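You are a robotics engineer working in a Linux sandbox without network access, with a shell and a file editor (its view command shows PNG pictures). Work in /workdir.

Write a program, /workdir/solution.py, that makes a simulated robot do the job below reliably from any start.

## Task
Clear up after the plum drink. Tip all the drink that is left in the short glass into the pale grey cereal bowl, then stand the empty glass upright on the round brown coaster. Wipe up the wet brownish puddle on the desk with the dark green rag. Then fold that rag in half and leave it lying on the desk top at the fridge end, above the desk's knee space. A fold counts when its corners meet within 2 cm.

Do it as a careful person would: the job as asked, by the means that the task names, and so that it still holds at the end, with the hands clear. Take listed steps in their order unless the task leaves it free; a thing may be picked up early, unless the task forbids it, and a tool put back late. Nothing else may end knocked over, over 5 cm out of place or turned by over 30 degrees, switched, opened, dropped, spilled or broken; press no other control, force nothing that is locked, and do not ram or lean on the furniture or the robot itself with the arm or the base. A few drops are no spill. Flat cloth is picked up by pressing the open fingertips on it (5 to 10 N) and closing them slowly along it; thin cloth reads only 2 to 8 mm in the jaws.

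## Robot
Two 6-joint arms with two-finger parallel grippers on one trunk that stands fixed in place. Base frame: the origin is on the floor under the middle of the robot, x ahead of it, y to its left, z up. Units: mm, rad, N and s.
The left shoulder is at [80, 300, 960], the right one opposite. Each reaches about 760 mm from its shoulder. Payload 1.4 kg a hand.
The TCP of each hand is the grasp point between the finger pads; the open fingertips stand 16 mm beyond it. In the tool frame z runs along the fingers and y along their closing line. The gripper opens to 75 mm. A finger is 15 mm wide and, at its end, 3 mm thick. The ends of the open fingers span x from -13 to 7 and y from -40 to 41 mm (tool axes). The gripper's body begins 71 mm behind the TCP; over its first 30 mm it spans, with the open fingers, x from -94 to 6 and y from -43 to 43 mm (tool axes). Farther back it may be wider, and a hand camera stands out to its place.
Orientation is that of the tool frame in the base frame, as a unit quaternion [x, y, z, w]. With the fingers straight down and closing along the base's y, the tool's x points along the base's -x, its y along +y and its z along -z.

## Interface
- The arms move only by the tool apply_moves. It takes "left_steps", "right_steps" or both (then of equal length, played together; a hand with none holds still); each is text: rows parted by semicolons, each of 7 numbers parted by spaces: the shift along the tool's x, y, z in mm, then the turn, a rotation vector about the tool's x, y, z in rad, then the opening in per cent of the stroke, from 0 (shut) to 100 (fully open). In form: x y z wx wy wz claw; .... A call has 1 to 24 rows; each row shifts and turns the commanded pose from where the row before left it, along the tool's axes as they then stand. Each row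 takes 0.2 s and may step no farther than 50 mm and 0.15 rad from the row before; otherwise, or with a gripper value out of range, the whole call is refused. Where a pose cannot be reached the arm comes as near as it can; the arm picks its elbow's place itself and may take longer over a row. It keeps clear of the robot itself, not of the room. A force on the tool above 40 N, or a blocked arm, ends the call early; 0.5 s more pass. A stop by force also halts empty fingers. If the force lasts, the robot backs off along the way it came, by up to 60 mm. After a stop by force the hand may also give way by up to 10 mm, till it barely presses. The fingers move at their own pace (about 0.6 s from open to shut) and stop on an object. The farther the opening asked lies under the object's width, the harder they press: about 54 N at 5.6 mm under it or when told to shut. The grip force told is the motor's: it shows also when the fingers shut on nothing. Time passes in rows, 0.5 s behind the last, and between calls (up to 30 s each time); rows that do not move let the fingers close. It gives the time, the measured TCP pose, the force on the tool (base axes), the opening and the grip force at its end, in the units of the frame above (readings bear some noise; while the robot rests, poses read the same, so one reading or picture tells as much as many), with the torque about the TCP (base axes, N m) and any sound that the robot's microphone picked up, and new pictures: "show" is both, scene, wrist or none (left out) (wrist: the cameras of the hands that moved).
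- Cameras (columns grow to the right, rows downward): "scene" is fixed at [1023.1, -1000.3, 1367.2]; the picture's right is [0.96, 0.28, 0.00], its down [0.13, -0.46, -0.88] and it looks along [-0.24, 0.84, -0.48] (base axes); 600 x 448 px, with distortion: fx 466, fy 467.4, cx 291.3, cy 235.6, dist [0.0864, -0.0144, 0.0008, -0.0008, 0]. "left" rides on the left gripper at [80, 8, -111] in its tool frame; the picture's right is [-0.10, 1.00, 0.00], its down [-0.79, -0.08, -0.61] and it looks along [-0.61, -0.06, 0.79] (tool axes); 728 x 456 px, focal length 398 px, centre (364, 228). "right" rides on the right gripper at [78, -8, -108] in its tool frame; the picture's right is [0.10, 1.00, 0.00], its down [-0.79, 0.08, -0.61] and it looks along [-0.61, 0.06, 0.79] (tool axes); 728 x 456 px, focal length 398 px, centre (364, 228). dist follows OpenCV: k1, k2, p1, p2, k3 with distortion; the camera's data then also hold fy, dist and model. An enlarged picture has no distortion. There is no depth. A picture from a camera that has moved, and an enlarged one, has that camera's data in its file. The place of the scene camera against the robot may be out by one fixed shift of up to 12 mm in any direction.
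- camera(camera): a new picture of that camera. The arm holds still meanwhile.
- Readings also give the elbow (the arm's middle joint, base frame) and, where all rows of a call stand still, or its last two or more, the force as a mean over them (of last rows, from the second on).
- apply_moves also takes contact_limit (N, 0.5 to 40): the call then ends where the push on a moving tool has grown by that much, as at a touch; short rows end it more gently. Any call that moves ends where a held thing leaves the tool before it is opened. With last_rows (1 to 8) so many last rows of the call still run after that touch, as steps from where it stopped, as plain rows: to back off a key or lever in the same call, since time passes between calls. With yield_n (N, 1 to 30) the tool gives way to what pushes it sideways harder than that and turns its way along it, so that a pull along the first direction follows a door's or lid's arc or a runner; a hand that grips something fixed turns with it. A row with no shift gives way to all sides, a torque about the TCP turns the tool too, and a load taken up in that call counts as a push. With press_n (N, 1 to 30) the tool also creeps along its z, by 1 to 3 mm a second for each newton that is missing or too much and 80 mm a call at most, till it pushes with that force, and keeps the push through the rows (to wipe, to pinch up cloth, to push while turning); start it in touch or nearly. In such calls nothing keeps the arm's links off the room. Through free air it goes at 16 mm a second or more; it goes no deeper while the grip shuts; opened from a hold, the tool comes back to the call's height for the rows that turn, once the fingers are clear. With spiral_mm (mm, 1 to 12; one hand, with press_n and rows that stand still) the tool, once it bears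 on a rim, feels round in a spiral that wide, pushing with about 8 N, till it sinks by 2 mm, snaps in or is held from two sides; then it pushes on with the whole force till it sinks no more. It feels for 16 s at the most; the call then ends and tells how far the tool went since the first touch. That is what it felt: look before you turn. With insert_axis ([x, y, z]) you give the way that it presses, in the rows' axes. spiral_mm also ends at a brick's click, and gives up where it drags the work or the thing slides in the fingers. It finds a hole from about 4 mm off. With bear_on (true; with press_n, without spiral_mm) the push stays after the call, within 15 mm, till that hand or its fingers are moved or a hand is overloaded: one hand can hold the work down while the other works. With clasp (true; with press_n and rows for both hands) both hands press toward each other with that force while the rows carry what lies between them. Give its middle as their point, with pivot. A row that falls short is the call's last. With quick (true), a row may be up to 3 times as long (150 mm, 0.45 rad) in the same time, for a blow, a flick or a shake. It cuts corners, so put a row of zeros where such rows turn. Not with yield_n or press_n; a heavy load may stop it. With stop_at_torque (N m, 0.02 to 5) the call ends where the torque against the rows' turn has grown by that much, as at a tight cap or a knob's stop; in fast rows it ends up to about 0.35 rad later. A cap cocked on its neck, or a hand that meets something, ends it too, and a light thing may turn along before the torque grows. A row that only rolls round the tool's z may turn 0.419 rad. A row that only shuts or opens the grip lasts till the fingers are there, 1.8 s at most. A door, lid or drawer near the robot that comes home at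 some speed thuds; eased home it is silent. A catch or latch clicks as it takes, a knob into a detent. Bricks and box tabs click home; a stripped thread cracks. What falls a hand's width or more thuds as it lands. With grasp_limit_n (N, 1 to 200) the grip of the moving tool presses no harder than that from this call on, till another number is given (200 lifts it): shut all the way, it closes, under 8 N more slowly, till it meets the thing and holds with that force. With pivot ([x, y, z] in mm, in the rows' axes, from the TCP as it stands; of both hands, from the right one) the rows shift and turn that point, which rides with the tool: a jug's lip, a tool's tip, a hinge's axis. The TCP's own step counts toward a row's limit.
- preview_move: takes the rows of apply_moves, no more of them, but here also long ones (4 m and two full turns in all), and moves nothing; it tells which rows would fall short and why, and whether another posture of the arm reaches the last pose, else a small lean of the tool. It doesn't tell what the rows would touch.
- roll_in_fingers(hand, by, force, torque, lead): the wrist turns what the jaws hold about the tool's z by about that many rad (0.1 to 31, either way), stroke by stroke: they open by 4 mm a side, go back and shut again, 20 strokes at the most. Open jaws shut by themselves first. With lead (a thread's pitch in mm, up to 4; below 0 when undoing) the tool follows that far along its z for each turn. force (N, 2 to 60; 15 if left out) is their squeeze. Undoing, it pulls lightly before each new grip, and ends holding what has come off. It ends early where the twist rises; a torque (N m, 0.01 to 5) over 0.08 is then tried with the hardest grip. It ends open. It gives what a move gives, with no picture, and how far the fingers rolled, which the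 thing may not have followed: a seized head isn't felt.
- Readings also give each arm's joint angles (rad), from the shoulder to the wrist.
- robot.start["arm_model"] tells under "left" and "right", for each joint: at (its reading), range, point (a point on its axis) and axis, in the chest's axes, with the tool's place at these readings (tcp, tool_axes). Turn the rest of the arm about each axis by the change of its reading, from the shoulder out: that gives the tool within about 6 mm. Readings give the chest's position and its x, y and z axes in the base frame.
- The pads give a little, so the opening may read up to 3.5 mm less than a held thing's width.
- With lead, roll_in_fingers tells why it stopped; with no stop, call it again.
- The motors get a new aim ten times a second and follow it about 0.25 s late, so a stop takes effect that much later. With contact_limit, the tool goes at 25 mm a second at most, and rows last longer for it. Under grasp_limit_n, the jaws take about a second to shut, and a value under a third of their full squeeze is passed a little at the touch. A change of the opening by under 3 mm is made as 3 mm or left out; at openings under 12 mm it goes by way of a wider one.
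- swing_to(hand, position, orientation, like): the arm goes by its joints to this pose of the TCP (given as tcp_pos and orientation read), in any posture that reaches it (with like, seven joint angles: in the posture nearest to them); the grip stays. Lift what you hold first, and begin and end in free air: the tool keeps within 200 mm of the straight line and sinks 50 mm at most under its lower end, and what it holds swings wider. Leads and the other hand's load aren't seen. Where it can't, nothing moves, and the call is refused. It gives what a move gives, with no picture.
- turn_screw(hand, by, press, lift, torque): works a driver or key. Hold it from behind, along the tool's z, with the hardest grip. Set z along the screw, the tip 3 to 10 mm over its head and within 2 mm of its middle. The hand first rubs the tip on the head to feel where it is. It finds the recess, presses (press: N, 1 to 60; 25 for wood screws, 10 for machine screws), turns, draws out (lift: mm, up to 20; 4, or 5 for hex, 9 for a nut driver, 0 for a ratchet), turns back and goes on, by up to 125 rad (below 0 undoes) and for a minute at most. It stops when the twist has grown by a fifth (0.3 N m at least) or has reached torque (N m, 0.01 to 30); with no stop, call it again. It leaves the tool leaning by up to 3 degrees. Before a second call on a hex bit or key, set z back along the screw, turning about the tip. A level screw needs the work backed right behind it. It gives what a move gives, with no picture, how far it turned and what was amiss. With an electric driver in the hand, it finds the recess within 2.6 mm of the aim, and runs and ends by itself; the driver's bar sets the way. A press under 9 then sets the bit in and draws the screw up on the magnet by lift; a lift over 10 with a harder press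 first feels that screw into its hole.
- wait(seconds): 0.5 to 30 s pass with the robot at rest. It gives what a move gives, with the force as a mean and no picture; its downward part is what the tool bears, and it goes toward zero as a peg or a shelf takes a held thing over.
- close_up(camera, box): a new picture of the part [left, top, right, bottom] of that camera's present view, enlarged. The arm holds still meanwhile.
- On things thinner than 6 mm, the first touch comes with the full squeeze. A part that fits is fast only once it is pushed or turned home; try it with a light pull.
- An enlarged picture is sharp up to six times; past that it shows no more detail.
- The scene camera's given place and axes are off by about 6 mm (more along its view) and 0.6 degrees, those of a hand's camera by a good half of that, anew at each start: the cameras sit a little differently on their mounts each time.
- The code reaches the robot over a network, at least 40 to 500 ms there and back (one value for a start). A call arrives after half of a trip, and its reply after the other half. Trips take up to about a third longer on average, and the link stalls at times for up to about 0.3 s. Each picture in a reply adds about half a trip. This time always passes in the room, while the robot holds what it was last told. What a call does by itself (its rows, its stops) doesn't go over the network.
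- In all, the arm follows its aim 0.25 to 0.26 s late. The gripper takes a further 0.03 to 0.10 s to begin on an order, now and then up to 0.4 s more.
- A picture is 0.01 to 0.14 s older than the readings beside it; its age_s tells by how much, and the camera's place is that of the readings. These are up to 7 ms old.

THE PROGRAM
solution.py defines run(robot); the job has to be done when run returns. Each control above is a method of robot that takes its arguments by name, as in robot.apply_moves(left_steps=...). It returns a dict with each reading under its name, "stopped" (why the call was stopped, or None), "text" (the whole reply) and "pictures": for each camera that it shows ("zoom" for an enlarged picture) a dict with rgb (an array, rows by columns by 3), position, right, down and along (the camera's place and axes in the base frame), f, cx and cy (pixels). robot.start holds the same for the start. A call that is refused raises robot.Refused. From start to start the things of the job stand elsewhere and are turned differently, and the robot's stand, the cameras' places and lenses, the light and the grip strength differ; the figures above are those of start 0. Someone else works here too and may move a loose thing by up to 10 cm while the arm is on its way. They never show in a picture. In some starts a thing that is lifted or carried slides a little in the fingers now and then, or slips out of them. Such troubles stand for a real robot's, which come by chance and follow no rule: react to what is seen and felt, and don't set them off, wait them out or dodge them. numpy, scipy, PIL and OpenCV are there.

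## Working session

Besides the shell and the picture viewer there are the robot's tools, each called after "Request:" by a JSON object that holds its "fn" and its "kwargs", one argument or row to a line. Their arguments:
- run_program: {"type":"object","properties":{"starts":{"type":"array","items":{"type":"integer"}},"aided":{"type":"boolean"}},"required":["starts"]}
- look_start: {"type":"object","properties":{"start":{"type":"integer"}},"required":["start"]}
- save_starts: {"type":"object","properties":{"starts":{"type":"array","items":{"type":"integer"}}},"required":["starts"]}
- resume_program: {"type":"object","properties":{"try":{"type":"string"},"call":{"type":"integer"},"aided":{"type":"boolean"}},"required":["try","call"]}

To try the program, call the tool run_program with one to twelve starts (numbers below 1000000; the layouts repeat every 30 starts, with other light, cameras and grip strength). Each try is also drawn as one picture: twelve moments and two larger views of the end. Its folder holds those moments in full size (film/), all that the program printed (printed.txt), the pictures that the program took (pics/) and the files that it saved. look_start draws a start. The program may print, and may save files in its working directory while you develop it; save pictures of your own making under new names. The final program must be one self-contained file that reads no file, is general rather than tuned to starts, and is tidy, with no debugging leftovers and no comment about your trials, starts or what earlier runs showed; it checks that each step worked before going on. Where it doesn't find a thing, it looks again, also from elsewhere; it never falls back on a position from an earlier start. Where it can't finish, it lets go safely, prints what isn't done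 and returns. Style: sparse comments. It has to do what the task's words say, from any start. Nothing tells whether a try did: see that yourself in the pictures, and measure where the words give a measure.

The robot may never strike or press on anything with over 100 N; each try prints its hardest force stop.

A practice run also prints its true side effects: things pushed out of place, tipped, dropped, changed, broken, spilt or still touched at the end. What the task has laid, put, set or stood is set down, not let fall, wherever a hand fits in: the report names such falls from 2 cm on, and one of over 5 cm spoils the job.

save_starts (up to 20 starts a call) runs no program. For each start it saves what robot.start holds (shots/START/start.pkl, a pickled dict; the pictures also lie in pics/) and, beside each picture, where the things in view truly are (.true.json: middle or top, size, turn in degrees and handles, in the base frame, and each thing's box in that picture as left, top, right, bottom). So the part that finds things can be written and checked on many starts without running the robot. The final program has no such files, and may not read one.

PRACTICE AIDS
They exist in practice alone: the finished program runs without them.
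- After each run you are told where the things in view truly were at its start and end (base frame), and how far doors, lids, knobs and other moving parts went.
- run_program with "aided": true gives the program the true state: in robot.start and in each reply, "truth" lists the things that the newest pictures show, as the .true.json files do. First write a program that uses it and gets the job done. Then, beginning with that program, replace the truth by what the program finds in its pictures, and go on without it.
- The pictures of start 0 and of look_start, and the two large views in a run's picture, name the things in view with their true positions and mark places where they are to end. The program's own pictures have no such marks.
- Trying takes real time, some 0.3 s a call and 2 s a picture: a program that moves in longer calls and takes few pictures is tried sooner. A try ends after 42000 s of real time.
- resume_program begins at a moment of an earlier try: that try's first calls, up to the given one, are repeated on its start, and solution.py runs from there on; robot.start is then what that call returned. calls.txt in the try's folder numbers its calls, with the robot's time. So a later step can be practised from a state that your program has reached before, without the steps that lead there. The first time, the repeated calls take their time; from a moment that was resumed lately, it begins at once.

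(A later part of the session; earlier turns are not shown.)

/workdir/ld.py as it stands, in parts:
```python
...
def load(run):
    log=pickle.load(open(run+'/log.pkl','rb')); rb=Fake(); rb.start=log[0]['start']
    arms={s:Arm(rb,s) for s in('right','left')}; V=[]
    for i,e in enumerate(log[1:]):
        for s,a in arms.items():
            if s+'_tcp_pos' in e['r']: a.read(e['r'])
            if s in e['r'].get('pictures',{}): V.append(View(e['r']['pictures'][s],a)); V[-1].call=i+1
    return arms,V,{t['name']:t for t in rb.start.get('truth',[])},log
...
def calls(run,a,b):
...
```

```bash
cd /workdir; cat src/d_calib.py src/e_rag.py
```

```text
def fingertip_pixels(views):
    """Where the two open fingertips show. They alone stay dark in all the views."""
    light = np.sort([view.light for view in views], axis=0)[-2]
    expected = views[0].tool_px(FINGERTIPS)
    tips = []
    for u, v in expected.astype(int):
        window = cv2.resize(light[v - 40:v + 50, u - 45:u + 45], None, fx=4, fy=4, interpolation=cv2.INTER_CUBIC)
        limit = (np.percentile(window, 5) + np.percentile(window, 60)) / 2
        _, labels = cv2.connectedComponents((window < limit).astype(np.uint8))
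        finger = np.argwhere(labels == np.bincount(labels[-1][labels[-1] > 0], minlength=2).argmax())
        if not len(finger):
            raise Unfinished("a hand camera does not show the fingertips")
        end = finger[finger[:, 0] <= finger[:, 0].min() + 6]
        tips.append((np.array([end[:, 1].mean(), end[:, 0].min()]) + 0.5) / 4 - 0.5 + [u - 45, v - 40])
    return np.array(tips)


def skews(normals, ends):
    """By how many pixels each line misses the nearest of the room's three directions."""
    return np.take_along_axis(normals, np.abs(normals).argmin(axis=-1)[..., None], -1)[..., 0] * length(ends[:, 0] - ends[:, 1])


def wrist_errors(views):
    """The offsets of the three wrist joints that put the most lines along the room's directions."""
    offsets = np.radians(grid((8, 0.5), (8, 0.5), (8, 0.5)))
    cost = np.sum((offsets / Arm.SPREAD[3:6]) ** 2, axis=1)
    for view in views:
        ends = view.lines()
        normals = unit(np.cross(view.ray(ends[:, 0]), view.ray(ends[:, 1])))
        turns = rot(offsets @ view.arm.forward(view.q)[3][3:])
        cost -= 4 * np.exp(-skews(normals @ turns.transpose(0, 2, 1), ends) ** 2 / 8).sum(axis=1)
    return offsets[cost.argmin()]


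def sightings(view, places):
    """What a view shows: (thing, its place, its pixel, its distance or None)."""
    spot = find_patch(view, "puddle")
    found = [] if spot is None else [("puddle", spot, view.px(spot), None)]
    for name in RADII:
        spot = find_rim(view, name, places.get(name))
        if spot is not None:
            found.append((name, at(spot, HEIGHTS[name]), view.px(spot), length(spot - view.origin)))
    return found


def calibrate(views):
    """Fit the arms' errors to the fingertips, the room's straight edges and the things in view. Gives their places."""
    arms = list(views)
    every = [view for arm in arms for view in views[arm]]
    tips = {arm: fingertip_pixels(views[arm]) for arm in arms}
    lines = [view.lines() for view in every]
    count = 15 * len(arms)

    def misfit(x, tolerance):
        errors = dict(zip(arms, x[:count].reshape(-1, 15) * Arm.SPREAD))
        spots = {name: mark + np.r_[shift, 0] for (name, mark), shift in zip(marks.items(), x[count:].reshape(-1, 2))}
        edges, things = [], [[]]
        for view, ends, sights in zip(every, lines, seen):
            view.place(errors[view.arm])
            edges.append(skews(unit(np.cross(view.ray(ends[:, 0]), view.ray(ends[:, 1]))), ends))
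            for name, _, pixel, distance in sights:
                things.append(view.px(spots[name]) - pixel)
                if distance:
                    things.append([(length(spots[name] - view.origin) / distance - 1) / 0.012])
        fingers = [(views[arm][0].tool_px(FINGERTIPS) - tips[arm]).ravel() / 3 for arm in arms]
        return np.concatenate([softened(np.concatenate(edges), min(tolerance, 1.5)), softened(np.concatenate(things), tolerance), *fingers, x[:count]])

    for arm in arms:
        arm.errors[3:6] = wrist_errors(views[arm])
    places, seen = {}, [[]] * len(every)
    for k, tolerances in enumerate(((1.5,), (8, 2), (4, 1))):
        if k:
            seen = [sightings(view, places) for view in every]
        flat = [sight for sights in seen for sight in sights]
        marks = {name: np.median([sight[1] for sight in flat if sight[0] == name], axis=0) for name, *_ in flat}
        x = np.concatenate([arm.errors / Arm.SPREAD for arm in arms] + [np.zeros(2 * len(marks))])
        for tolerance in tolerances:
            x = least_squares(misfit, x, args=(tolerance,), max_nfev=12).x
        for arm, errors in zip(arms, x[:count].reshape(-1, 15) * Arm.SPREAD):
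            arm.errors = errors
        for view in every:
            view.place()
            view.survey()
        places = {name: at(mark[:2] + shift, 0) for (name, mark), shift in zip(marks.items(), x[count:].reshape(-1, 2))}
    return places


def softened(misses, tolerance):
    """Misses scaled so that those far beyond the tolerance hardly count."""
    return np.sign(misses) * np.sqrt(2 * np.log1p((misses / tolerance) ** 2 / 2)) * tolerance


def desk_edges(views):
    """The x of the desk's front edge and the y of its left edge: the innermost long lines round its top."""
    ends = np.array([view.on(ends, DESK) for view in views for ends in view.lines() if (view.ray(ends)[:, 2] < -0.15).all()])
    middle, span = ends.mean(axis=1), np.abs(ends[:, 0] - ends[:, 1])
    edges = []
    for k, inward, likely in ((0, 1, (480, 0)), (1, -1, (750, 320))):
        chosen = (np.abs(middle[:, :2] - likely) < np.roll((150, 330), k)).all(axis=1) & (span[:, k] < 0.05 * span[:, 1 - k]) & (span[:, 1 - k] > 120)
        places, lengths = inward * middle[chosen, k], span[chosen, 1 - k]
        backed = places[(np.abs(places - places[:, None]) < 6) @ lengths > 650]
        if not len(backed):
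            return None
        edges.append(inward * np.median(backed[backed > backed.max() - 12]))
    return edges


def rag_colour(view):
    red, blue = (cv2.GaussianBlur(channel, (0, 0), 1.2) for channel in (view.red, view.blue))
    olive = (blue < -0.075) & (red < 0.3 - 0.35 * view.light) & (view.light < 0.8)
    typical = blue[olive & view.near & (view.light > 0.2) & (red < 0)]
    return olive & (blue < 0.5 * np.median(typical)) if len(typical) else olive


def rag_outline(view, edges):
    """Points along the rag's foot on the desk, and which of them are real edges and not cut-offs."""
    ground = view.ground()
    inside = (ground[..., 0] > edges[0] + 2) & (ground[..., 1] < edges[1] - 2) & view.near
    olive = cv2.morphologyEx((inside & rag_colour(view)).astype(np.uint8), cv2.MORPH_OPEN, np.ones((3, 3)))
    olive = cv2.morphologyEx(olive, cv2.MORPH_CLOSE, np.ones((7, 7))) > 0
    blobs = [blob for blob in view.blobs(olive, least=1500) if (view.red[blob] < -0.04).mean() > 0.1 and np.median(view.light[blob]) > 0.15]
    if not blobs:
        return None
    pixels = max(cv2.findContours(max(blobs, key=np.sum).astype(np.uint8), cv2.RETR_EXTERNAL, cv2.CHAIN_APPROX_NONE)[0], key=len)[:, 0]
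    real = cv2.erode(inside.astype(np.uint8), np.ones((5, 5)))[pixels[:, 1], pixels[:, 0]] > 0
    points = view.on(pixels, DESK + LAYER)
    out = np.cross(np.roll(points, -8, axis=0) - np.roll(points, 8, axis=0), UP)
    out *= np.sign(np.sum(out * (points - points.mean(axis=0))))
    far = np.sum(out * (points - view.origin), axis=1) > 0
    points = np.where(far[:, None], view.on(pixels, DESK + 2 * LAYER), view.on(pixels, DESK + 1))
    points[:, 2] = DESK
    return points, real


class Rag:
    """The rag's footprint: its corners near left, far left, far right and near right."""

    def __init__(self, points):
        (x, y), size, angle = cv2.minAreaRect(points[:, :2].astype(np.float32))
        box = np.array([at(corner, 0) for corner in cv2.boxPoints(((x, y), size, angle))])
        turn = (angle + 45) % 90 - 45
        corners = box[np.argsort([(180 - bearing(corner - at((x, y), 0)) + turn) % 360 for corner in box])]
        for reach in (30, 12, 6):
            corners = np.array([self.corner(points, corners[k], corners[k - 1], corners[(k + 1) % 4], reach) for k in range(4)])
        self.corners, self.middle = corners, corners.mean(axis=0)
        self.along = unit(corners[1] - corners[0])
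        self.out = np.cross(UP, self.along)
        self.turn = bearing(self.along)
        self.width, self.depth = length(corners[1] - corners[0]), (corners[:2] - corners[2:]).mean(axis=0) @ self.out

    def misfit(self, view, edges):
        """How far most of the outline that this view shows lies from the footprint."""
        points, real = rag_outline(view, edges) or (None, np.zeros(0, bool))
        if not real.any():
            return np.inf
        shape = self.corners[:, :2].astype(np.float32)
        return np.percentile([abs(cv2.pointPolygonTest(shape, tuple(point), True)) for point in points[real, :2]], 75)

    @staticmethod
    def corner(points, guess, before, after, reach):
        normals, offsets = [], []
        for other in (before, after):
            way = unit(other - guess)
            side = np.cross(UP, way)
            u, v = (points - guess) @ way, (points - guess) @ side
            for span in (0.45, 0.9):
                chosen = (u > 10) & (u < span * length(other - guess)) & (np.abs(v) < reach)
                if chosen.any() and np.ptp(u[chosen]) > 40:
                    slope, offset = np.polyfit(u[chosen], v[chosen], 1)
                    break
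            else:
                slope, offset = 0, 0
            normals.append((side - slope * way)[:2])
            offsets.append(offset)
        return guess + np.r_[np.linalg.solve(normals, offsets), 0]


def find_corner(view, rag, k, guess):
    """The place on the desk of the near (0) or far (1) corner of the rag's open side, close to the guess, or None."""
    cloth = cv2.GaussianBlur(rag_colour(view).astype(np.float32), (0, 0), 1)
    spots, best = at(guess, 0) + grid((30, 1), (30, 1), (0, 1)), (None, 0.5)
    view.score = 0
    for turn in rag.turn + np.arange(-12, 13, 3):
        ways, scores = (level(turn + 180 * k), level(turn - 90)), []
        for way, inward in (ways, ways[::-1]):
            edge = spots[:, None] + np.arange(4, 36, 4)[:, None] * way + LAYER * UP * (inward @ (view.origin - guess) > 0)
            step = sum(side * sample(cloth, view.px(edge + side * gap * inward)) for side in (1, -1) for gap in (1.5, 4)) / 2
            seen = sample(view.free, view.px(edge)) > 0.99
            scores.append((step * seen).sum(axis=1) / np.maximum(seen.sum(axis=1), 5))
        scores = np.minimum(*scores) / 2 + sum(scores) / 4
        view.score = max(view.score, scores.max())
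        best = max(best, (spots[scores.argmax()], scores.max()), key=lambda fit: fit[1])
    return best[0]


def find_seam(view, rag, k, corner):
    """How far short of this corner the upper layer ends. Its edge stands out brighter behind the shadow that it casts."""
    lines, reach = grid((35, 0.5), (0.3, 0.02), (0, 1)) + (25, 0, 0), np.arange(6, 60, 2)
    seam = corner + LAYER * UP + reach[:, None] * level(rag.turn + 180 * k) - (lines[:, :1] + lines[:, 1:2] * reach)[..., None] * rag.out
    inner, outer = (sample(np.log(view.light), view.px(seam + gap * rag.out)) for gap in (-1.2, 1.2))
    scores = np.tanh((inner - outer) / 0.2).mean(axis=1)
    view.score = scores.max()
    return max(lines[scores.argmax(), 0] - 3, 0.0) if scores.max() > 0.3 else 0.0
```

```bash
cd /workdir; cat src/h_cloth.py
```

```text
class Cloth:
    """The work with the rag. It lies doubled, with its open side toward the fridge."""

    def __init__(self, desk):
        self.desk, self.arms, self.left = desk, desk.arms, desk.left
        self.overshoot, self.landing = np.zeros((2, 3)), None

    def find(self):
        desk, arm = self.desk, self.left
        lookouts, seen = desk.lookouts(arm), []
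        for _ in range(12):
            last = desk.places.pop("rag", None)
            if last is None and not lookouts:
                break
            view = desk.look(arm, lookouts.pop(0) if last is None else arm.vantage(last, 150 + 30 * len(seen), 330 + 25 * len(seen), below=9))
            points, real = rag_outline(view, desk.edges) or (None, np.zeros(0, bool))
            if real.sum() < 100:
                continue
            rag = Rag(points[real])
            desk.places["rag"] = rag.middle
            if last is not None and (real.mean() > 0.7 or len(seen) > 1):
                return rag
            seen.append(rag)
        raise Unfinished("the rag was not found")

    def slide(self, rag, path):
        """Press the open fingertips on the rag and take it through these middles and turns."""
        arm, bias = self.left, bearing(np.mean([middle for middle, _ in path], axis=0) - self.left.shoulder) - (rag.turn + path[-1][1]) / 2

        def pose(middle, turn, height=0):
            R = aim(bias + turn, pitch)
            return at(middle, height) - R @ TIP, R, STROKE
        for pitch in range(68, 39, -4):
            if arm.reaches([pose(rag.middle, rag.turn, 50)] + [pose(*stop, 50) for stop in path]):
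                break
        move({arm: [pose(rag.middle, rag.turn, 70), pose(rag.middle, rag.turn, 28)]}, rest=1)
        if rag.misfit(arm.look(), self.desk.edges) > 30:
            raise Interrupted("the rag was moved")
        settle({arm: pose(rag.middle, rag.turn, 25)}, within=3)
        move({arm: [pose(rag.middle, rag.turn)]}, step=5)
        grip = at(arm.pose[0] + arm.pose[1] @ TIP, 0) - rag.middle
        move({arm: [pose(middle + grip, turn) for middle, turn in path]}, step=12, rest=1)
        middle, turn = path[-1]
        lag = middle + grip - at(arm.pose[0] + arm.pose[1] @ TIP, 0)
        move({arm: [pose(middle + grip + lag, turn)]}, step=10, rest=1)
        back = 15 * unit(arm.shoulder - middle)
        move({arm: [pose(middle + grip + 0.3 * lag, turn, 20), pose(middle + grip + back, turn, 60)]}, step=10)
        self.desk.places["rag"] = middle

    def room(self, middle, half=92):
        """The place nearest to this one where the rag is on the desk and clear of the bowl and the coaster."""
        spots = middle + grid((120, 5), (120, 5), (0, 1))
        free = (spots[:, 0] > self.desk.edges[0] + half + 8) & (spots[:, 1] < self.desk.edges[1] - half - 20)
        for kind, radius in (("bowl", 58), ("coaster", 60)):
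            free &= length(np.maximum(np.abs(spots - self.desk.places[kind])[:, :2] - half, 0)) > radius
        return spots[np.argmin(length(spots - middle) + 1000 * ~free)]

    def wet(self):
        """Points of the desk that are still wet."""
        desk = self.desk
        view = desk.look(self.left, self.left.vantage(desk.places["puddle"], 170, 270))
        ground, things = view.ground(), [(desk.places["coaster"], 62), (desk.places["bowl"], 80)]
        open_desk = np.all([length(ground - spot) > radius for spot, radius in things], axis=0)
        open_desk &= (ground[..., 0] > desk.edges[0] + 5) & (length(ground - desk.places["puddle"]) < 130)
        rag = rag_outline(view, desk.edges)
        if rag is not None:
            cover = cv2.fillConvexPoly(np.zeros(open_desk.shape, np.uint8), cv2.convexHull(view.px(rag[0] + LAYER * UP).astype(np.int32)), 1)
            open_desk &= cv2.dilate(cover, np.ones((15, 15))) == 0
        blobs = view.blobs(open_desk & (view.red > 0.06) & (view.blue < -0.05) & (view.light > 0.4), least=25)
        return ground[np.any(blobs, axis=0)] if blobs else np.zeros((0, 3))

    def wipe(self):
        middle = self.desk.places["puddle"]
        for _ in range(4):
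            strokes = [(0, -20), (20, 25), (20, -20), (-20, 25), (-20, -20), (0, 25), (0, -20)]
            try:
                self.slide(self.find(), [(self.room(middle + (*stroke, 0)), 0) for stroke in strokes + [(0, 170)]])
            except Interrupted:
                continue
            wet = self.wet()
            if len(wet) < 60:
                return
            middle = wet.mean(axis=0)
        raise Unfinished("some of the puddle is left")

    def place(self):
        """Lay the rag as near to the fridge, and as square to the desk, as lets both hands reach its corners."""
        def reached(middle, turn):
            return all(arm.reaches([(middle + way * level(turn) + 90 * level(turn + 90) + 50 * UP - R @ TIP, R)])
                       for arm, way in zip(self.arms, (-70, 90)) for R in [aim(turn + HEADINGS[arm.side], 43)])
        front, side = self.desk.edges
        spots = [(self.room(at((front + half + 20, y), 0), half), turn)
                 for turn, half in ((0, 92), (12, 106)) for y in np.arange(min(120, side - 140), 69, -10)]
        middle, turn = next((spot for spot in spots if reached(*spot)), spots[-1])
        for _ in range(3):
            rag = self.find()
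            if length(rag.middle - middle) < 14 and abs(rag.turn - turn) < 6:
                return rag
            self.slide(rag, [(middle, turn + 2)])
        return self.find()

    def seams(self, rag):
        """How far the upper layer ends short of the lower one at the two corners."""
        pose = self.left.vantage(rag.corners[:2].mean(axis=0), 130, 160, below=19, facing=rag.turn - 75)
        view = self.desk.look(self.left, (*pose, STROKE))
        corners = [find_corner(view, rag, k, rag.corners[k]) for k in (0, 1)]
        return np.array([find_seam(view, rag, k, rag.corners[k] if corner is None else corner) for k, corner in enumerate(corners)])

    def fingers(self, arm, spot, heading, opening=0.0, lean=0.0):
        """The steepest pose in reach that has the fingertip nearer to the rag's middle at this spot."""
        for pitch in range(STEEPEST[arm.side], 29, -2):
            R = rot(level(heading) * np.radians(lean)) @ aim(heading, pitch)
            p = spot - R @ (TIP - (0, opening / 2, 0))
            if arm.reaches([(p + 12 * UP + 14 * unit(at(p, 0) - arm.shoulder), R)]):
                break
        return p, R

    def swing(self, rag, corners, angle, lift=0.0):
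        """The hands' poses with the upper layer turned up by this angle about the fold, away from these corners."""
        turned, shrink = np.radians(angle), 1 - 0.12 * np.sin(np.radians(2 * angle)) ** 2
        shift = (13 + lift + 120 * shrink * np.sin(turned)) * UP - 138 * (1 - shrink * np.cos(turned)) * rag.out
        return {arm: self.fingers(arm, corner + LANDING[arm.side] @ np.array([rag.along, -rag.out]) + shift,
                                  rag.turn + HEADINGS[arm.side] + angle / 180 * turn)
                for arm, corner, turn in zip(self.arms, corners, (-15, 8))}

    def follow(self, stages, **pace):
        move({arm: [stage[arm] for stage in stages] for arm in self.arms}, **pace)

    def peek(self, rag, guesses):
        """Where each hand's camera sees its corner lie on the desk, or None if one is not there."""
        stage = self.swing(rag, guesses, 10, 10)
        self.follow([stage], step=14, rest=1)
        settle(stage, within=5, tries=1)
        self.follow([stage], rest=2)
        corners = [find_corner(arm.look(), rag, k, guesses[k] + self.overshoot[k]) for k, arm in enumerate(self.arms)]
        return None if any(corner is None for corner in corners) else corners - self.overshoot

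    def scoop(self, rag, tops):
        """Pick up the upper layer's corners: one finger holds it down, the other sweeps the corner against that."""
        poses = {}
        for arm, corner in zip(self.arms, tops):
            heading = rag.turn + HEADINGS[arm.side]
            poses[arm] = self.fingers(arm, corner - SWEEP * level(heading + 90), heading, 40, lean=LEAN)

        def stage(height, opening=40.0):
            return {arm: (p + height * UP - R[:, 1] * (40 - opening) / 2, R, opening) for arm, (p, R) in poses.items()}
        self.follow([stage(45)], step=15, rest=2)
        settle(stage(45), within=2.5, tries=2)
        self.follow([stage(20)], step=6, rest=1)
        settle(stage(PRESS), tries=1)
        self.follow([stage(PRESS)], rest=1)
        self.follow([stage(PRESS, 13)], step=2)
        self.follow([{arm: (p, R, 0) for arm, (p, R, _) in stage(PRESS, 6).items()}], step=9, rest=1)
        return all(1.8 < arm.opening < 6 for arm in self.arms)

    def release(self):
        for height, step in ((2, 3), (30, 10)):
            self.follow([{arm: (p + height * UP + R[:, 1] * (22 - arm.claw) / 2, R, 22) for arm in self.arms for p, R in [arm.target]}], step=step, rest=1)

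    def lay(self, rag, corners):
        self.follow([self.swing(rag, corners, 0, 8)], step=10, rest=1)
        settle(self.swing(rag, corners, 0, 6), within=2.5, tries=2)
        self.follow([self.swing(rag, corners, 0)], step=4, rest=1)
        self.release()

    def pick_up(self, rag, shorts):
        """Lift the upper layer alone by its two corners. Gives the corners of the lower one, or None."""
        self.desk.travel({arm: (p + 90 * UP + 50 * unit(arm.shoulder - at(p, 0)), R, 40) for arm, (p, R) in self.swing(rag, rag.corners, 0).items()})
        outer = self.peek(rag, rag.corners)
        if outer is None:
            return None
        # From so low down the cameras tell directions well, and distances less well than the view from above.
        ways = np.array([level(rag.turn + HEADINGS[arm.side]) for arm in self.arms])
        excess = 0.7 * ways * np.sum((outer - rag.corners[:2]) * ways, axis=1, keepdims=True)
        self.overshoot = self.overshoot if self.overshoot.any() else excess
        outer = outer - excess
        tops = outer - shorts[:, None] * rag.out
        self.landing = rag, tops
        if not self.scoop(rag, tops):
            return self.release()
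        lower = self.peek(rag, outer)
        return self.lay(rag, tops) if lower is None else lower

    def turn_over(self, rag, lower):
        """Open the rag as far as there is room and fold it corner on corner. Gives the place of the lower corners."""
        def clear(angle):
            things = np.array([self.desk.places[kind] for kind in ("bowl", "coaster")])
            return all(arm.reaches([(p, R)]) and (p[2] > DESK + 125 or length(at(p, 0) - things).min() > 105)
                       for arm, (p, R) in self.swing(rag, lower, angle).items())
        angles = [25, 40, 55, 70, 85]
        while angles[-1] < 175 and clear(angles[-1] + 15):
            angles.append(angles[-1] + 15)
        self.follow([self.swing(rag, lower, angle) for angle in angles], step=14, rest=2)
        self.follow([self.swing(rag, lower, angle) for angle in angles[::-1]], step=14)
        seen = self.peek(rag, lower)
        lower = lower if seen is None else seen
        self.lay(rag, lower)
        return lower

    def gap(self, lower):
        """How far apart the corners lie at the most."""
        self.desk.park(*self.arms)
        rag = self.find()
        beyond = rag.corners[:2] - lower
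        return np.hypot(beyond @ rag.along + 3, np.maximum(beyond @ rag.out, self.seams(rag))).max()

    def fold(self):
        for _ in range(6):
            try:
                rag = self.place()
                lower = self.pick_up(rag, self.seams(rag))
                if lower is not None and self.gap(self.turn_over(rag, lower)) < 18:
                    return self.desk.park(*self.arms)
            except Interrupted:
                self.give_up()
            self.desk.park(*self.arms)
        raise Unfinished("the rag's corners do not meet")

    def give_up(self):
        """Lay down what the hands hold of the rag."""
        if self.landing and any(arm.claw == 0 for arm in self.arms):
            self.lay(*self.landing)


def run(robot):
    desk = Desk(robot)
    glass, cloth = Glass(desk), Cloth(desk)
    steps = [("find the things on the desk", desk.survey), ("empty the glass and stand it on the coaster", glass.clear_away),
             ("wipe up the puddle", cloth.wipe), ("fold the rag and leave it at the fridge end", cloth.fold)]
    troubles = Unfinished, Interrupted, robot.Refused
    try:
        while steps:
            steps[0][1]()
            steps.pop(0)
    except troubles as why:
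        print(f"Stopped: {why}. Not done: " + "; ".join(name for name, _ in steps) + ".")
        for let_go in (glass.give_up, cloth.give_up, lambda: desk.park(*desk.arms)):
            with suppress(*troubles):
                let_go()
```

```bash
cd /workdir; cat t65.py; echo ------; cat t66.py; echo ------; cat t64.py; echo -----; cat t63.py; echo ----; cat t46.py; echo; cat t55.py; cat nf.sh; cat ld.py; ls runs | tail -40
```

```text
from t64 import *
np.set_printoptions(precision=0)
def seats(run):
    log=pickle.load(open(run+'/log.pkl','rb')); O=off(run); keep=[]; op=75
    for i,e in enumerate(log[1:],1):
        op=e['r'].get('right_opening',op)
        if e['call']=='camera' and e['kw']['camera']=='right' and 60<op<73 and i>22: keep.append(i)
    del log
    R=aim(0,33); mouth,axis=R.T@np.array([8,0,30.]),R[2]; o=''
    for v in load3(run,keep):
        r=find_seat(v,mouth,axis); mouth,axis=r or (mouth,axis); p,A=v.tool; g=A.T@(np.array(v.T['short glass']['centre'])+O-p)
        o+=f' | {v.call} s{v.score:.2f} h{mouth@axis:.0f}/{g@axis+36:.0f} a{(mouth-g)@np.cross([0,1,0],axis):.0f} o{v.opening}'
    print(run[5:8],run[-2:],o,flush=True)
if __name__=='__main__':
  for p in sys.argv[1:]:
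    for run in sorted(glob.glob(f'runs/{p}*')):
        if run[-11:]!='024_start28': seats(run)
------
from t55 import *
np.set_printoptions(precision=1)
def stretch(run,lim=-2.0):
    log=pickle.load(open(run+'/log.pkl','rb')); rb=Fake(); rb.start=log[0]['start']; arms=[Arm(rb,s) for s in('right','left')]; o=''; fk=0
    for i,e in enumerate(log[1:],1):
        if e['call']!='apply_moves': continue
        r=e['r']
        for a in arms:
            a.read(r); fk=max(fk,length(a.forward(a.q)[0]-a.raw[0]))
            if a.side+'_steps' not in e['kw']: continue
            p,R=a.sent; ex=[]
            w=a.tool.T@(a.points[3]-a.tcp)
            for row in np.array([x.split() for x in e['kw'][a.side+'_steps'].split(';')],float):
                p,R=p+R@row[:3],R@rot(row[3:6])
            a.sent=a.raw if r['stopped'] or any('out of reach' in k for k in r) else (p,R)
            a.limits[0,2]=0.24; q,short=a.solve(p,R,margin=0.0)
            if q[2]<.42 or length(a.force)>20: o+=f' {a.side[0]}{i}:e{q[2]:.2f},s{short:.0f},F{length(a.force):.0f}'
    print(run[5:8],run[-2:],f'fk{fk:.1f}',o[:330],flush=True)
if __name__=='__main__':
  for p in sys.argv[1:]:
    for run in sorted(glob.glob(f'runs/{p}*')):
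        if run[-11:]!='024_start28': stretch(run)
------
from t55 import *
def glasslog(run,a,b):
    log=pickle.load(open(run+'/log.pkl','rb')); rb=Fake(); rb.start=log[0]['start']; arm=Arm(rb,'right'); arm.errors=log[0]['errors']['right']; O=off(run)
    for i in range(a,b+1):
        e=log[i]; r=e['r']
        if 'right_steps' not in e['kw']: continue
        arm.read(r); p,R=arm.pose; g=next((t for t in r.get('truth') or [] if t['name']=='short glass'),None)
        print(i,len(e['kw']['right_steps'].split(';')),'t',r['time'],p,'o',r['right_opening'],r['right_grasp_force'],None if g is None else (np.array(g['centre'])+O,R.T@(np.array(g['centre'])+O-p),g.get('tilt')),(r['stopped'] or '')[:25],[r[k] for k in r if 'sound' in k])
if __name__=='__main__': glasslog(sys.argv[1],int(sys.argv[2]),int(sys.argv[3]))
-----
from t38 import *
rb=Fake(); rb.start=pickle.load(open('shots/1/start.pkl','rb')); d=Desk(rb); g=Glass(d)
R=aim(0,33); g.axis=R[2]; g.mouth=R.T@np.array([8,0,30.]); o=''
for n in range(30):
    G,B,C=layout(n); B=at(B,0); side,back,most=g.way_to_pour(B); q=g.arm.q; s=[]
    poses=[g.tipped(B,side,back,t) for t in(0,35,70,most)]+[(p+45*UP,R) for p,R in [g.tipped(B,side,back,most)]+[g.tipped(B,side,back+35-.3*t,t) for t in(90,65,40,20,0)]]
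    for p,R_ in poses:
        q,short=g.arm.solve(p+(10,0,22),R_,q); s.append(round(short))
    if max(s)>1: o+=f'{n} {side,back,most} {s}\n'
print(o)
----
from t38 import *
np.set_printoptions(precision=0)
rb=Fake(); rb.start=pickle.load(open('shots/1/start.pkl','rb')); d=Desk(rb); g=Glass(d)
R=aim(0,33); g.axis=R[2]; out=[]
for n in range(30):
    G,B,C=layout(n); o=[]
    for slide in (0,17):
        g.mouth=R.T@np.array([8,0,30.-slide])
        try: o.append(g.way_to_pour(at(B,0)))
        except Unfinished: o.append(None)
    plan=next((p for p in [GRASP]+FAR_GRASPS if g.arm.reaches([g.grasp(at(G,0),*p)])),None)
    out.append((int(length((B-d.right.shoulder)[:2])),n,o,'' if plan==GRASP else plan,g.arm.reaches([g.over(C,130),g.over(C,0)])))
for k,o in enumerate(sorted(out)): print(*o,end='\n' if k%2 else ' | ')

from t52 import *
np.set_printoptions(precision=0)
def load3(run,keep):
    log=pickle.load(open(run+'/log.pkl','rb')); rb=Fake(); rb.start=log[0]['start']
    arms={s:Arm(rb,s) for s in('right','left')}
    for s,a in arms.items(): a.errors=log[0]['errors'][s]
    T={t['name']:t for t in rb.start.get('truth') or []}
    for i,e in enumerate(log[1:],1):
        T=dict(T,**{t['name']:t for t in e['r'].get('truth') or []})
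        for s,a in arms.items():
            if s+'_tcp_pos' in e['r']: a.read(e['r'])
            if s in e['r'].get('pictures',{}) and i in keep:
                v=View(e['r']['pictures'][s],a); v.call=i; v.T=T; yield v
if __name__=='__main__':
  for run in sorted(glob.glob('runs/020*')+glob.glob('runs/024*')):
    try: O=off(run); c=callsof(run,'find_drink rightview -> \\[')[:2]
    except Exception: continue
    o=run[-7:]
    for v in load3(run,c):
        g=at(np.array(v.T['short glass']['centre'])+O,0); a=unit(at(g,0)-at(v.origin,0)); M=np.c_[a,np.cross(UP,a)]
        d=find_drink(v,g); e=find_empty(v,g,0)
        o+=f' | drink {None if d is None else (d-g)@M} rim {None if e is None else (e-g)@M} {v.score:.2f}'
    for kind,name in(('glass','short glass'),('bowl','cereal bowl'),('coaster','coaster')):
        m=re.search(r'find_place (\w)\w+ %s -> \[(.*?)\] score (\S+) true \[(.*?)\]'%kind,open(run+'/notes.txt').read())
        if m: o+=f' | {kind} {m.group(1)} {(np.array(m.group(2).split(),float)-np.array(m.group(4).split(),float))[:2]}'
    print(o)
#!/bin/sh
# fold notes, compact
for s in $2; do echo "== $s"; sed -n '/ wet /,$p' runs/$1_start$s/notes.txt | sed 's/ t[0-9]*\]/]/; s/ top [0-9.]*//; s/view//; s/, /,/g; s/  */ /g; s/ 780\. *\]/]/g; s/find_//' | grep -v "$3" | cut -c1-230; done
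import pickle,sys,time
from core import *
import core
np.set_printoptions(suppress=True,linewidth=200)
class Fake: pass
def load(run):
    log=pickle.load(open(run+'/log.pkl','rb')); rb=Fake(); rb.start=log[0]['start']
    arms={s:Arm(rb,s) for s in('right','left')}; V=[]
    for i,e in enumerate(log[1:]):
        for s,a in arms.items():
            if s+'_tcp_pos' in e['r']: a.read(e['r'])
            if s in e['r'].get('pictures',{}): V.append(View(e['r']['pictures'][s],a)); V[-1].call=i+1
    return arms,V,{t['name']:t for t in rb.start.get('truth',[])},log
def load2(run):
    log=pickle.load(open(run+'/log.pkl','rb')); rb=Fake(); rb.start=log[0]['start']
    arms={s:Arm(rb,s) for s in('right','left')}; V=[]
    for s,a in arms.items(): a.errors=log[0]['errors'][s]
    T={}
    for i,e in enumerate(log[1:]):
        T=dict(T,**{t['name']:t for t in e['r'].get('truth') or []})
        for s,a in arms.items():
            if s+'_tcp_pos' in e['r']: a.read(e['r'])
            if s in e['r'].get('pictures',{}): V.append(View(e['r']['pictures'][s],a)); V[-1].call=i+1; V[-1].T=T
    return arms,V,log
def top(view,img,x0=420,x1=760,y0=-120,y1=340,z=0,s=1.5):
    """top view: up = +x, left = +y"""
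    xs=np.arange(x1,x0,-1/s); ys=np.arange(y1,y0,-1/s)
    G=np.dstack([np.repeat(xs[:,None],len(ys),1),np.repeat(ys[None],len(xs),0),np.full((len(xs),len(ys)),DESK+z)])
    return sample(img,view.px(G))
def nice(im): return (255*np.clip(im/max(1,np.percentile(im,97))*0.85,0,1)**0.75).astype(np.uint8)[...,::-1].copy()
def sheet(ims,cols,out='v/a.png'):
    H=max(i.shape[0] for i in ims);W=max(i.shape[1] for i in ims)
    M=np.zeros((H*-(-len(ims)//cols),W*cols,3),np.uint8)
    for k,i in enumerate(ims): M[k//cols*H:k//cols*H+i.shape[0],k%cols*W:k%cols*W+i.shape[1]]=i if i.ndim==3 else i[...,None]
    cv2.imwrite(out,M)
def pics(run,calls,side=None,scale=.6):
    arms,V,log=load2(run); out=[]
    for v in V:
        if v.call in calls and side in(None,v.arm.side):
            im=cv2.resize(nice(v.rgb)[::-1,::-1],None,fx=scale,fy=scale); cv2.putText(im,f'{run[-7:]} {v.call}',(4,14),0,.5,(0,0,255),1); out.append(im)
    return out
def calls(run,a,b):
    log=pickle.load(open(run+'/log.pkl','rb'))
    for i in range(a,b+1):
        e=log[i]; r=e['r']
        if e['call']!='apply_moves': print(i,e['call'],e['kw']); continue
        for s in('right','left'):
            if s+'_steps' in e['kw']:
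                R=Rotation.from_quat(r[s+'_orientation']).as_matrix()
                print(i,s[0],len(e['kw'][s+'_steps'].split(';')),'t',r['time'],r[s+'_tcp_pos'],'h/p',round(bearing(R[:,2])),round(np.degrees(np.arcsin(-R[2,2]))),'F',r[s+'_contact_force'],'o',r[s+'_opening'],r[s+'_grasp_force'],(r['stopped'] or '')[:40],[ (k,r[k]) for k in r if 'sound' in k])
022_start14
022_start16
022_start20
022_start21
022_start6
022_start8
023_start11
023_start13
023_start14
023_start16
023_start20
023_start21
023_start6
023_start8
024_start10
024_start12
024_start15
024_start17
024_start18
024_start19
024_start2
024_start22
024_start23
024_start27
024_start28
024_start7
025_start15
026_start18
026_start22
026_start28
026_start30
026_start31
026_start34
026_start35
026_start39
026_start54
026_start56
026_start59
026_start68
027_start54
```

```bash
cd /workdir; head -30 runs/026_start56/notes.txt | cut -c1-260; echo; python3 t64.py runs/026_start56 22 50 | cut -c1-220
```

```text
places {'glass': [780.0, -243.0], 'bowl': [764.0, -50.0], 'coaster': [581.0, -235.0], 'puddle': [563.0, 24.0]}
offset [12.6  2.6  0. ]
[22 t24] desk_edges  -> (453.5,326.8) 
[25 t48] find_place rightview glass -> [ 779.6 -242.2  780. ] score 0.83 true [ 780.6 -242.4  816. ]
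[29 t53] find_drink rightview -> [ 785.7 -240.4  780. ] true [ 780.6 -242.4  816. ]
[37 t68] find_place rightview glass -> [ 748.9 -245.   780. ] score 0.80 true [ 751.6 -243.4  816. ]
[41 t72] find_drink rightview -> [ 757.  -244.1  780. ] true [ 751.6 -243.4  816. ]
[43 t76] take  -> None open 68.0 trim [-1.5 -0.1 -8.1] mouth [-31.3  -0.   -9.2] foot [ 748.8 -244.4  780. ] full True true [ 751.6 -243.4  816. ] tilt 0
[49 t85] find_place leftview bowl -> [765.7 -50.5 780. ] score 0.79 true [763.6 -50.4 814. ]
[49 t85] way_to_pour  -> (85,20,114) open 66.0 trim [ 6.5 -0.3 28. ] mouth [-31.3  -0.   -9.2] foot [ 693.6 -249.1  888.9] full True true [ 693.6 -246.4  888. ] tilt 0
[53 t92] find_place leftview bowl -> [762.2 -47.6 780. ] score 0.51 true [763.6 -50.4 814. ]
[57 t105] find_drink rightview -> None true [666.6 -82.4 927. ]
[57 t105] pour  -> None open 65.3 trim [ 6.5 -0.3 28. ] mouth [-31.3  -0.   -9.2] foot [666.7 -82.9 936.9] full False true [666.6 -82.4 927. ] tilt 1
  STOP 58 stopped in row 9 (right hand): the held thing left the tool; the commanded pose is now the measured one
[62 t114] find_place rightview glass -> None score 0.03 true [568.6 -98.4 815. ]
[64 t118] find_place rightview glass -> None score 0.03 true [568.6 -98.4 815. ]
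[66 t121] find_place rightview glass -> None score 0.11 true [568.6 -98.4 815. ]
[68 t124] find_place rightview glass -> None score 0.09 true [568.6 -98.4 815. ]
[70 t127] find_place rightview glass -> None score 0.15 true [568.6 -98.4 815. ]
[72 t131] find_place rightview glass -> None score 0.11 true [568.6 -98.4 815. ]
[74 t134] find_place rightview glass -> None score 0.06 true [568.6 -98.4 815. ]
[76 t137] find_place rightview glass -> None score 0.12 true [568.6 -98.4 815. ]

23 11 t 44.8 [ 433. -318. 1006.] o 75.0 0.1 (array([ 781., -242.,  816.]), array([-272.,   74.,  289.]), 0)  []
24 13 t 48.0 [ 615. -257.  921.] o 75.0 0.0 (array([ 781., -242.,  816.]), array([-89.,   2., 176.]), 0)  []
26 9 t 50.7 [ 703. -250.  855.] o 75.0 0.0 (array([ 781., -242.,  816.]), array([-2.,  2., 87.]), 0)  []
27 3 t 51.9 [ 703. -249.  837.] o 75.0 0.0 (array([ 781., -242.,  816.]), array([-18.,  -0.,  79.]), 0)  []
28 2 t 52.9 [ 702. -249.  837.] o 75.0 0.1 (array([ 781., -242.,  816.]), array([-18.,  -0.,  79.]), 0)  []
30 2 t 54.1 [ 702. -247.  836.] o 75.0 0.0 (array([ 781., -242.,  816.]), array([-20.,  -1.,  79.]), 0)  []
31 10 t 56.7 [ 773. -241.  835.] o 75.0 0.0 (array([ 781., -242.,  816.]), array([13., -2., 16.]), 0)  []
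32 2 t 57.9 [ 773. -242.  834.] o 67.7 59.7 (array([ 781., -241.,  816.]), array([13., -0., 15.]), 0)  []
33 12 t 60.9 [ 742. -244.  834.] o 67.7 59.6 (array([ 752., -243.,  816.]), array([11.,  0., 17.]), 0)  []
34 2 t 62.1 [ 741. -244.  833.] o 75.0 0.1 (array([ 752., -243.,  816.]), array([10., -0., 17.]), 0)  []
35 10 t 64.7 [ 697. -247.  902.] o 75.0 0.0 (array([ 752., -243.,  816.]), array([49., -1., 89.]), 0)  []
36 11 t 67.5 [ 582. -257.  909.] o 75.0 0.0 (array([ 752., -243.,  816.]), array([-101.,    0.,  165.]), 0)  []
38 8 t 70.0 [ 673. -251.  842.] o 75.0 0.1 (array([ 752., -243.,  816.]), array([-20.,   1.,  81.]), 0)  []
39 4 t 71.4 [ 671. -251.  822.] o 75.0 0.0 (array([ 752., -243.,  816.]), array([-39.,   1.,  72.]), 0)  []
40 2 t 72.4 [ 671. -251.  822.] o 75.0 0.0 (array([ 752., -243.,  816.]), array([-39.,   1.,  72.]), 0)  []
42 10 t 75.2 [ 739. -245.  820.] o 75.0 0.0 (array([ 752., -243.,  816.]), array([-3.,  0., 13.]), 0)  []
43 2 t 76.5 [ 739. -245.  821.] o 68.0 59.8 (array([ 752., -243.,  816.]), array([-3.,  1., 13.]), 0)  []
44 12 t 79.5 [ 680. -250.  919.] o 66.0 59.3 (array([ 686., -247.,  877.]), array([30.,  2., 31.]), 3)  []
45 3 t 80.7 [ 685. -250.  930.] o 66.0 59.1 (array([ 694., -246.,  887.]), array([30.,  3., 31.]), 0)  []
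46 2 t 81.7 [ 685. -250.  930.] o 66.0 59.5 (array([ 694., -246.,  887.]), array([30.,  3., 31.]), 0)  []
50 24 t 91.2 [738. -93. 945.] o 66.0 59.9 (array([ 753., -102.,  912.]), array([27.,  5., 25.]), 35)  []
```

```bash
cd /workdir; head -24 runs/026_start54/notes.txt | cut -c1-260; echo; python3 t64.py runs/026_start54 22 50 | cut -c1-220; python3 -c "
from ld import *
calls('runs/026_start54',28,48)" | cut -c1-200
```

```text
places {'glass': [677.0, -257.0], 'coaster': [555.0, -332.0], 'bowl': [742.0, -84.0], 'puddle': [538.0, 18.0]}
offset [-12.4  -4.2   0. ]
[22 t24] desk_edges  -> (428.1,321.1) 
[25 t50] find_place rightview glass -> [ 676.2 -255.   780. ] score 0.80 true [ 677.6 -256.2  816. ]
[29 t54] find_drink rightview -> [ 673.6 -254.3  780. ] true [ 677.6 -256.2  816. ]
[31 t59] take  -> None open 69.3 trim [-2.5  0.2 -6.4] mouth [-32.2   0.   -8.2] foot [ 676.2 -254.9  780. ] full True true [ 677.6 -256.2  816. ] tilt 0
[37 t68] find_place leftview bowl -> [742.6 -85.9 780. ] score 0.82 true [740.6 -85.2 814. ]
[37 t68] way_to_pour  -> (75,0,114) open 69.3 trim [13.3  3.3 34.5] mouth [-32.9   0.   -8.6] foot [ 675.9 -254.5  893.3] full True true [ 677.6 -255.2  926. ] tilt 1
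[44 t78] find_place leftview bowl -> [738.5 -83.  780. ] score 0.56 true [737.6 -85.2 814. ]
[49 t92] find_drink rightview -> None true [ 670.6 -109.2  952. ]
[49 t92] pour  -> None open 69.1 trim [22.5  4.1 45. ] mouth [-32.3   0.   -8.6] foot [ 668.2 -108.   919.8] full False true [ 670.6 -109.2  952. ] tilt 2
[52 t100] find_place leftview coaster -> [ 558.7 -337.6  780. ] score 0.71 true [ 555.6 -331.2  783. ]
[55 t102] find_place leftview coaster -> [ 558.7 -337.6  780. ] score 0.71 true [ 555.6 -331.2  783. ]
[62 t114] set_down  -> None open 75.0 trim [35.7  3.4 32.2] mouth [-33.8   0.   -7.2] foot [ 531.1 -326.8  877.8] full False true [ 556.6 -333.2  822. ] tilt 0
[65 t120] find_place rightview glass -> [ 553.8 -332.5  780. ] score 0.85 true [ 556.6 -333.2  822. ]
[66 t120] find_place rightview coaster -> [ 552.1 -331.   780. ] score 0.52 true [ 555.6 -331.2  783. ]
[66 t120] stand  -> True open 75.0 trim [0. 0. 0.] mouth [-33.8   0.   -7.2] foot [ 401.7 -326.2  878.2] full False true [ 556.6 -333.2  822. ] tilt 0
[69 t124] find  -> Rag[[446, 285], [624, 308], [656, 144], [479, 115]] turn 8 w 180 d 169 own [[446, 281, 783], [449, 266, 790], [626, 300, 790], [625, 303, 783]] gaps 17 8 open 0.53 top 793.0
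[71 t127] misfit leftview -> 6.4 
[81 t152] wet  -> [] 
[83 t155] find  -> Rag[[456, 270], [636, 288], [651, 115], [481, 98]] turn 6 w 180 d 173 own [[456, 265, 783], [458, 250, 790], [636, 272, 790], [636, 275, 783]] gaps 17 8 open 0.52 top 795.0
[85 t158] misfit leftview -> 5.5 
[93 t171] find  -> Rag[[469, 222], [647, 215], [651, 48], [480, 70]] turn -2 w 178 d 159 own [[469, 218, 783], [471, 202, 790], [648, 207, 790], [647, 210, 783]] gaps 18 8 open 0.5 top 810.0
[95 t174] misfit leftview -> 6.4 

23 11 t 47.0 [ 432. -319. 1006.] o 75.0 0.0 (array([ 678., -256.,  816.]), array([-177.,   60.,  256.]), 0)  []
24 10 t 49.6 [ 514. -269.  923.] o 75.0 0.0 (array([ 678., -256.,  816.]), array([-84.,   1., 177.]), 0)  []
26 8 t 52.1 [ 601. -261.  840.] o 75.0 0.0 (array([ 678., -256.,  816.]), array([-21.,  -1.,  78.]), 0)  []
27 3 t 53.3 [ 598. -261.  822.] o 75.0 0.0 (array([ 678., -256.,  816.]), array([-38.,  -1.,  70.]), 0)  []
28 2 t 54.3 [ 598. -261.  822.] o 75.0 0.1 (array([ 678., -256.,  816.]), array([-39.,  -1.,  70.]), 0)  []
30 10 t 57.2 [ 666. -256.  820.] o 75.0 0.1 (array([ 678., -256.,  816.]), array([-3., -1., 12.]), 0)  []
31 2 t 58.9 [ 665. -256.  821.] o 69.3 53.7 (array([ 678., -256.,  816.]), array([-3., -1., 13.]), 0)  []
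32 11 t 61.7 [ 651. -257.  915.] o 69.3 54.6 (array([ 663., -258.,  906.]), array([-0., -2., 14.]), 6)  []
33 4 t 63.1 [ 666. -255.  933.] o 69.3 54.1 (array([ 678., -255.,  925.]), array([-0., -1., 14.]), 1)  []
34 2 t 64.2 [ 666. -255.  933.] o 69.3 53.9 (array([ 678., -255.,  925.]), array([ 0., -1., 14.]), 1)  []
38 24 t 73.7 [ 740. -121.  963.] o 69.3 54.3 (array([ 721., -122.,  890.]), array([49., 53., 22.]), 35)  []
39 1 t 74.5 [ 731. -124.  929.] o 69.3 54.2 (array([ 718., -123.,  889.]), array([26., 31., 14.]), 35)  []
40 2 t 76.0 [ 720. -126.  892.] o 69.3 54.3 (array([ 721., -121.,  886.]), array([-0.,  5.,  6.]), 34)  []
41 3 t 77.3 [ 739. -120.  922.] o 69.3 54.0 (array([ 725., -120.,  881.]), array([29., 31., 12.]), 34)  []
42 2 t 78.3 [ 726. -123.  883.] o 69.3 54.4 (array([ 731., -116.,  890.]), array([-10.,  -3.,   0.]), 34)  []
45 24 t 84.9 [746. -82. 944.] o 69.1 53.5 (array([755., -72., 941.]), array([-7.,  0., 11.]), 114)  []
46 2 t 85.9 [746. -82. 944.] o 69.1 53.7 (array([755., -72., 941.]), array([-7.,  0., 11.]), 114)  []
47 24 t 91.4 [ 660. -111.  960.] o 69.1 53.2 (array([ 672., -109.,  952.]), array([ 0., -2., 14.]), 2)  []
48 1 t 92.2 [ 660. -111.  960.] o 69.1 53.6 (array([ 671., -109.,  952.]), array([ 1., -2., 14.]), 2)  []
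50 18 t 96.9 [ 549. -327.  963.] o 69.1 53.7 (array([ 562., -327.,  957.]), array([-2.,  0., 14.]), 2)  []
28 r 2 t 54.3 [604.4, -254.7, 842.9] h/p 5 27 F [-0.1, -1.1, 1.1] o 75.0 0.1  []
29 camera {'camera': 'right'}
30 r 10 t 57.2 [672.2, -249.2, 841.4] h/p 5 27 F [-5.8, -0.8, 1.6] o 75.0 0.1  []
31 r 2 t 58.9 [672.2, -249.2, 841.5] h/p 5 28 F [-4.8, -0.2, 2.4] o 69.3 53.7  []
32 r 11 t 61.7 [659.7, -250.8, 934.2] h/p 5 33 F [0.6, 0.8, -4.7] o 69.3 54.6  []
33 r 4 t 63.1 [672.8, -248.8, 953.7] h/p 5 29 F [-0.8, -0.1, -3.3] o 69.3 54.1  []
34 r 2 t 64.2 [672.9, -248.8, 953.9] h/p 5 29 F [-0.2, 0.2, -4.2] o 69.3 53.9  []
35 camera {'camera': 'right'}
36 l 12 t 67.8 [495.8, 60.4, 1012.8] h/p -29 58 F [-5.9, 3.7, -2.7] o 75.0 0.1  []
37 camera {'camera': 'left'}
38 r 24 t 73.7 [743.6, -112.0, 983.9] h/p 18 26 F [-12.5, -4.5, -3.1] o 69.3 54.3  []
39 r 1 t 74.5 [735.9, -114.4, 949.2] h/p 18 31 F [-34.0, -9.3, -10.3] o 69.3 54.2  []
40 r 2 t 76.0 [726.2, -115.8, 910.4] h/p 18 36 F [16.5, 6.3, -1.2] o 69.3 54.3  []
41 r 3 t 77.3 [743.9, -110.4, 942.7] h/p 19 29 F [-22.8, -7.8, -5.0] o 69.3 54.0  []
42 r 2 t 78.3 [732.1, -113.2, 901.9] h/p 19 34 F [19.0, 5.9, -2.3] o 69.3 54.4  []
43 camera {'camera': 'right'}
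44 camera {'camera': 'left'}
45 r 24 t 84.9 [733.4, -79.6, 968.1] h/p 20 -8 F [-0.6, 0.2, 3.1] o 69.1 53.5  []
46 r 2 t 85.9 [733.4, -79.6, 968.1] h/p 20 -8 F [-1.6, 0.1, 2.5] o 69.1 53.7  []
47 r 24 t 91.4 [664.9, -101.0, 981.0] h/p 18 28 F [7.3, 2.3, -1.4] o 69.1 53.2  []
48 r 1 t 92.2 [664.9, -101.0, 981.0] h/p 18 28 F [7.2, 1.4, -2.3] o 69.1 53.6  []
```

```bash
cd /workdir; python3 t66.py 023 024 026 | cut -c1-260; python3 - <<'E'
import pickle,numpy as np
np.set_printoptions(suppress=True,linewidth=200,precision=2)
log=pickle.load(open('runs/026_start54/log.pkl','rb'))
for i in (34,38,39,40,41,42,45,46,47):
    r=log[i]['r']; print(i,r['time'],np.array(r['right_joint angles']),r['right_elbow'],r['right_wrist_torque'])
print(log[38]['r']['text'][:1500])
E
```

```text
023 11 fk1.3 
023 13 fk1.4 
023 14 fk1.1 
023 16 fk1.4 
023 20 fk1.5 
023 21 fk1.3 
023 t6 fk1.2 
023 t8 fk1.2 
024 10 fk1.1 
024 12 fk1.4  r42:e0.34,s0,F5 r43:e0.34,s0,F3 r46:e0.42,s0,F11
024 15 fk1.3 
024 17 fk1.2 
024 18 fk1.2  r44:e0.28,s0,F4 r46:e0.25,s0,F10
024 19 fk1.4 
024 t2 fk1.3 
024 22 fk1.1 
024 23 fk1.4 
024 27 fk1.3 
024 t7 fk1.1 
026 18 fk1.4 
026 22 fk1.5 
026 28 fk1.3 
026 30 fk1.3  r30:e0.37,s0,F3 r31:e0.37,s0,F5 r63:e0.39,s0,F3 r64:e0.39,s0,F3
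026 31 fk1.2 
026 34 fk1.2 
026 35 fk1.4 
026 39 fk1.5 
026 54 fk1.2  r39:e0.44,s0,F37 r41:e0.28,s0,F25 r42:e0.54,s0,F20
026 56 fk1.0 
026 59 fk1.5 
026 68 fk1.6 
34 64.2 [0.08 0.65 0.   1.41 0.01 1.56 0.03] [239.9, -285.9, 1169.9] [-0.02, 0.07, -0.01]
38 73.7 [ 0.31  1.15  0.    0.46  0.42  1.57 -0.72] [308.2, -221.1, 1069.0] [0.05, -0.13, -0.02]
39 74.5 [ 0.31  1.15  0.    0.52  0.44  1.56 -0.72] [308.7, -220.9, 1067.0] [0.04, -0.07, -0.01]
40 76.0 [ 0.31  1.17  0.    0.57  0.45  1.56 -0.7 ] [311.1, -220.1, 1061.8] [-0.05, 0.1, -0.02]
41 77.3 [ 0.3   1.19  0.    0.5   0.39  1.55 -0.7 ] [313.1, -220.1, 1058.0] [0.0, -0.08, 0.04]
42 78.3 [ 0.3   1.19  0.    0.6   0.38  1.55 -0.7 ] [312.3, -219.9, 1058.9] [-0.02, 0.16, 0.03]
45 84.9 [ 0.38  1.19  0.    1.22 -0.98  1.61 -2.  ] [306.1, -201.2, 1057.1] [0.13, 0.44, 0.09]
46 85.9 [ 0.38  1.19  0.    1.22 -0.99  1.61 -2.  ] [306.1, -201.2, 1057.1] [0.13, 0.5, 0.05]
47 91.4 [0.31 0.72 0.   1.19 0.15 1.57 0.04] [245.1, -240.0, 1158.0] [-0.05, 0.07, 0.04]
time: 73.7
left_tcp_pos: [496.0, 60.3, 1012.9]
left_orientation: [0.242, 0.931, -0.068, 0.264]
left_contact_force: [-5.1, 4.1, -2.4]
left_wrist_torque: [-0.02, -0.02, 0.02]
left_opening: 75.0
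left_grasp_force: 0.1
left_joint angles: [0.501, 0.576, 0.0, 1.0, 1.014, 1.567, -0.005]
left_elbow: [204.0, 221.0, 1180.9]
right_tcp_pos: [743.6, -112.0, 983.9]
right_orientation: [-0.418, 0.739, -0.105, 0.517]
right_contact_force: [-12.5, -4.5, -3.1]
right_wrist_torque: [0.05, -0.13, -0.02]
right_opening: 69.3
right_grasp_force: 54.3
right_joint angles: [0.307, 1.145, 0.0, 0.461, 0.422, 1.566, -0.717]
right_elbow: [308.2, -221.1, 1069.0]
right joints allow a turn about the tool's z of: [0.175, -1.222]
chest position: [0.1, 0.0, 959.9]
chest axes: [[1.0, 0.0, -0.0001], [0.0, 1.0, 0.0], [0.0001, 0.0, 1.0]]
```

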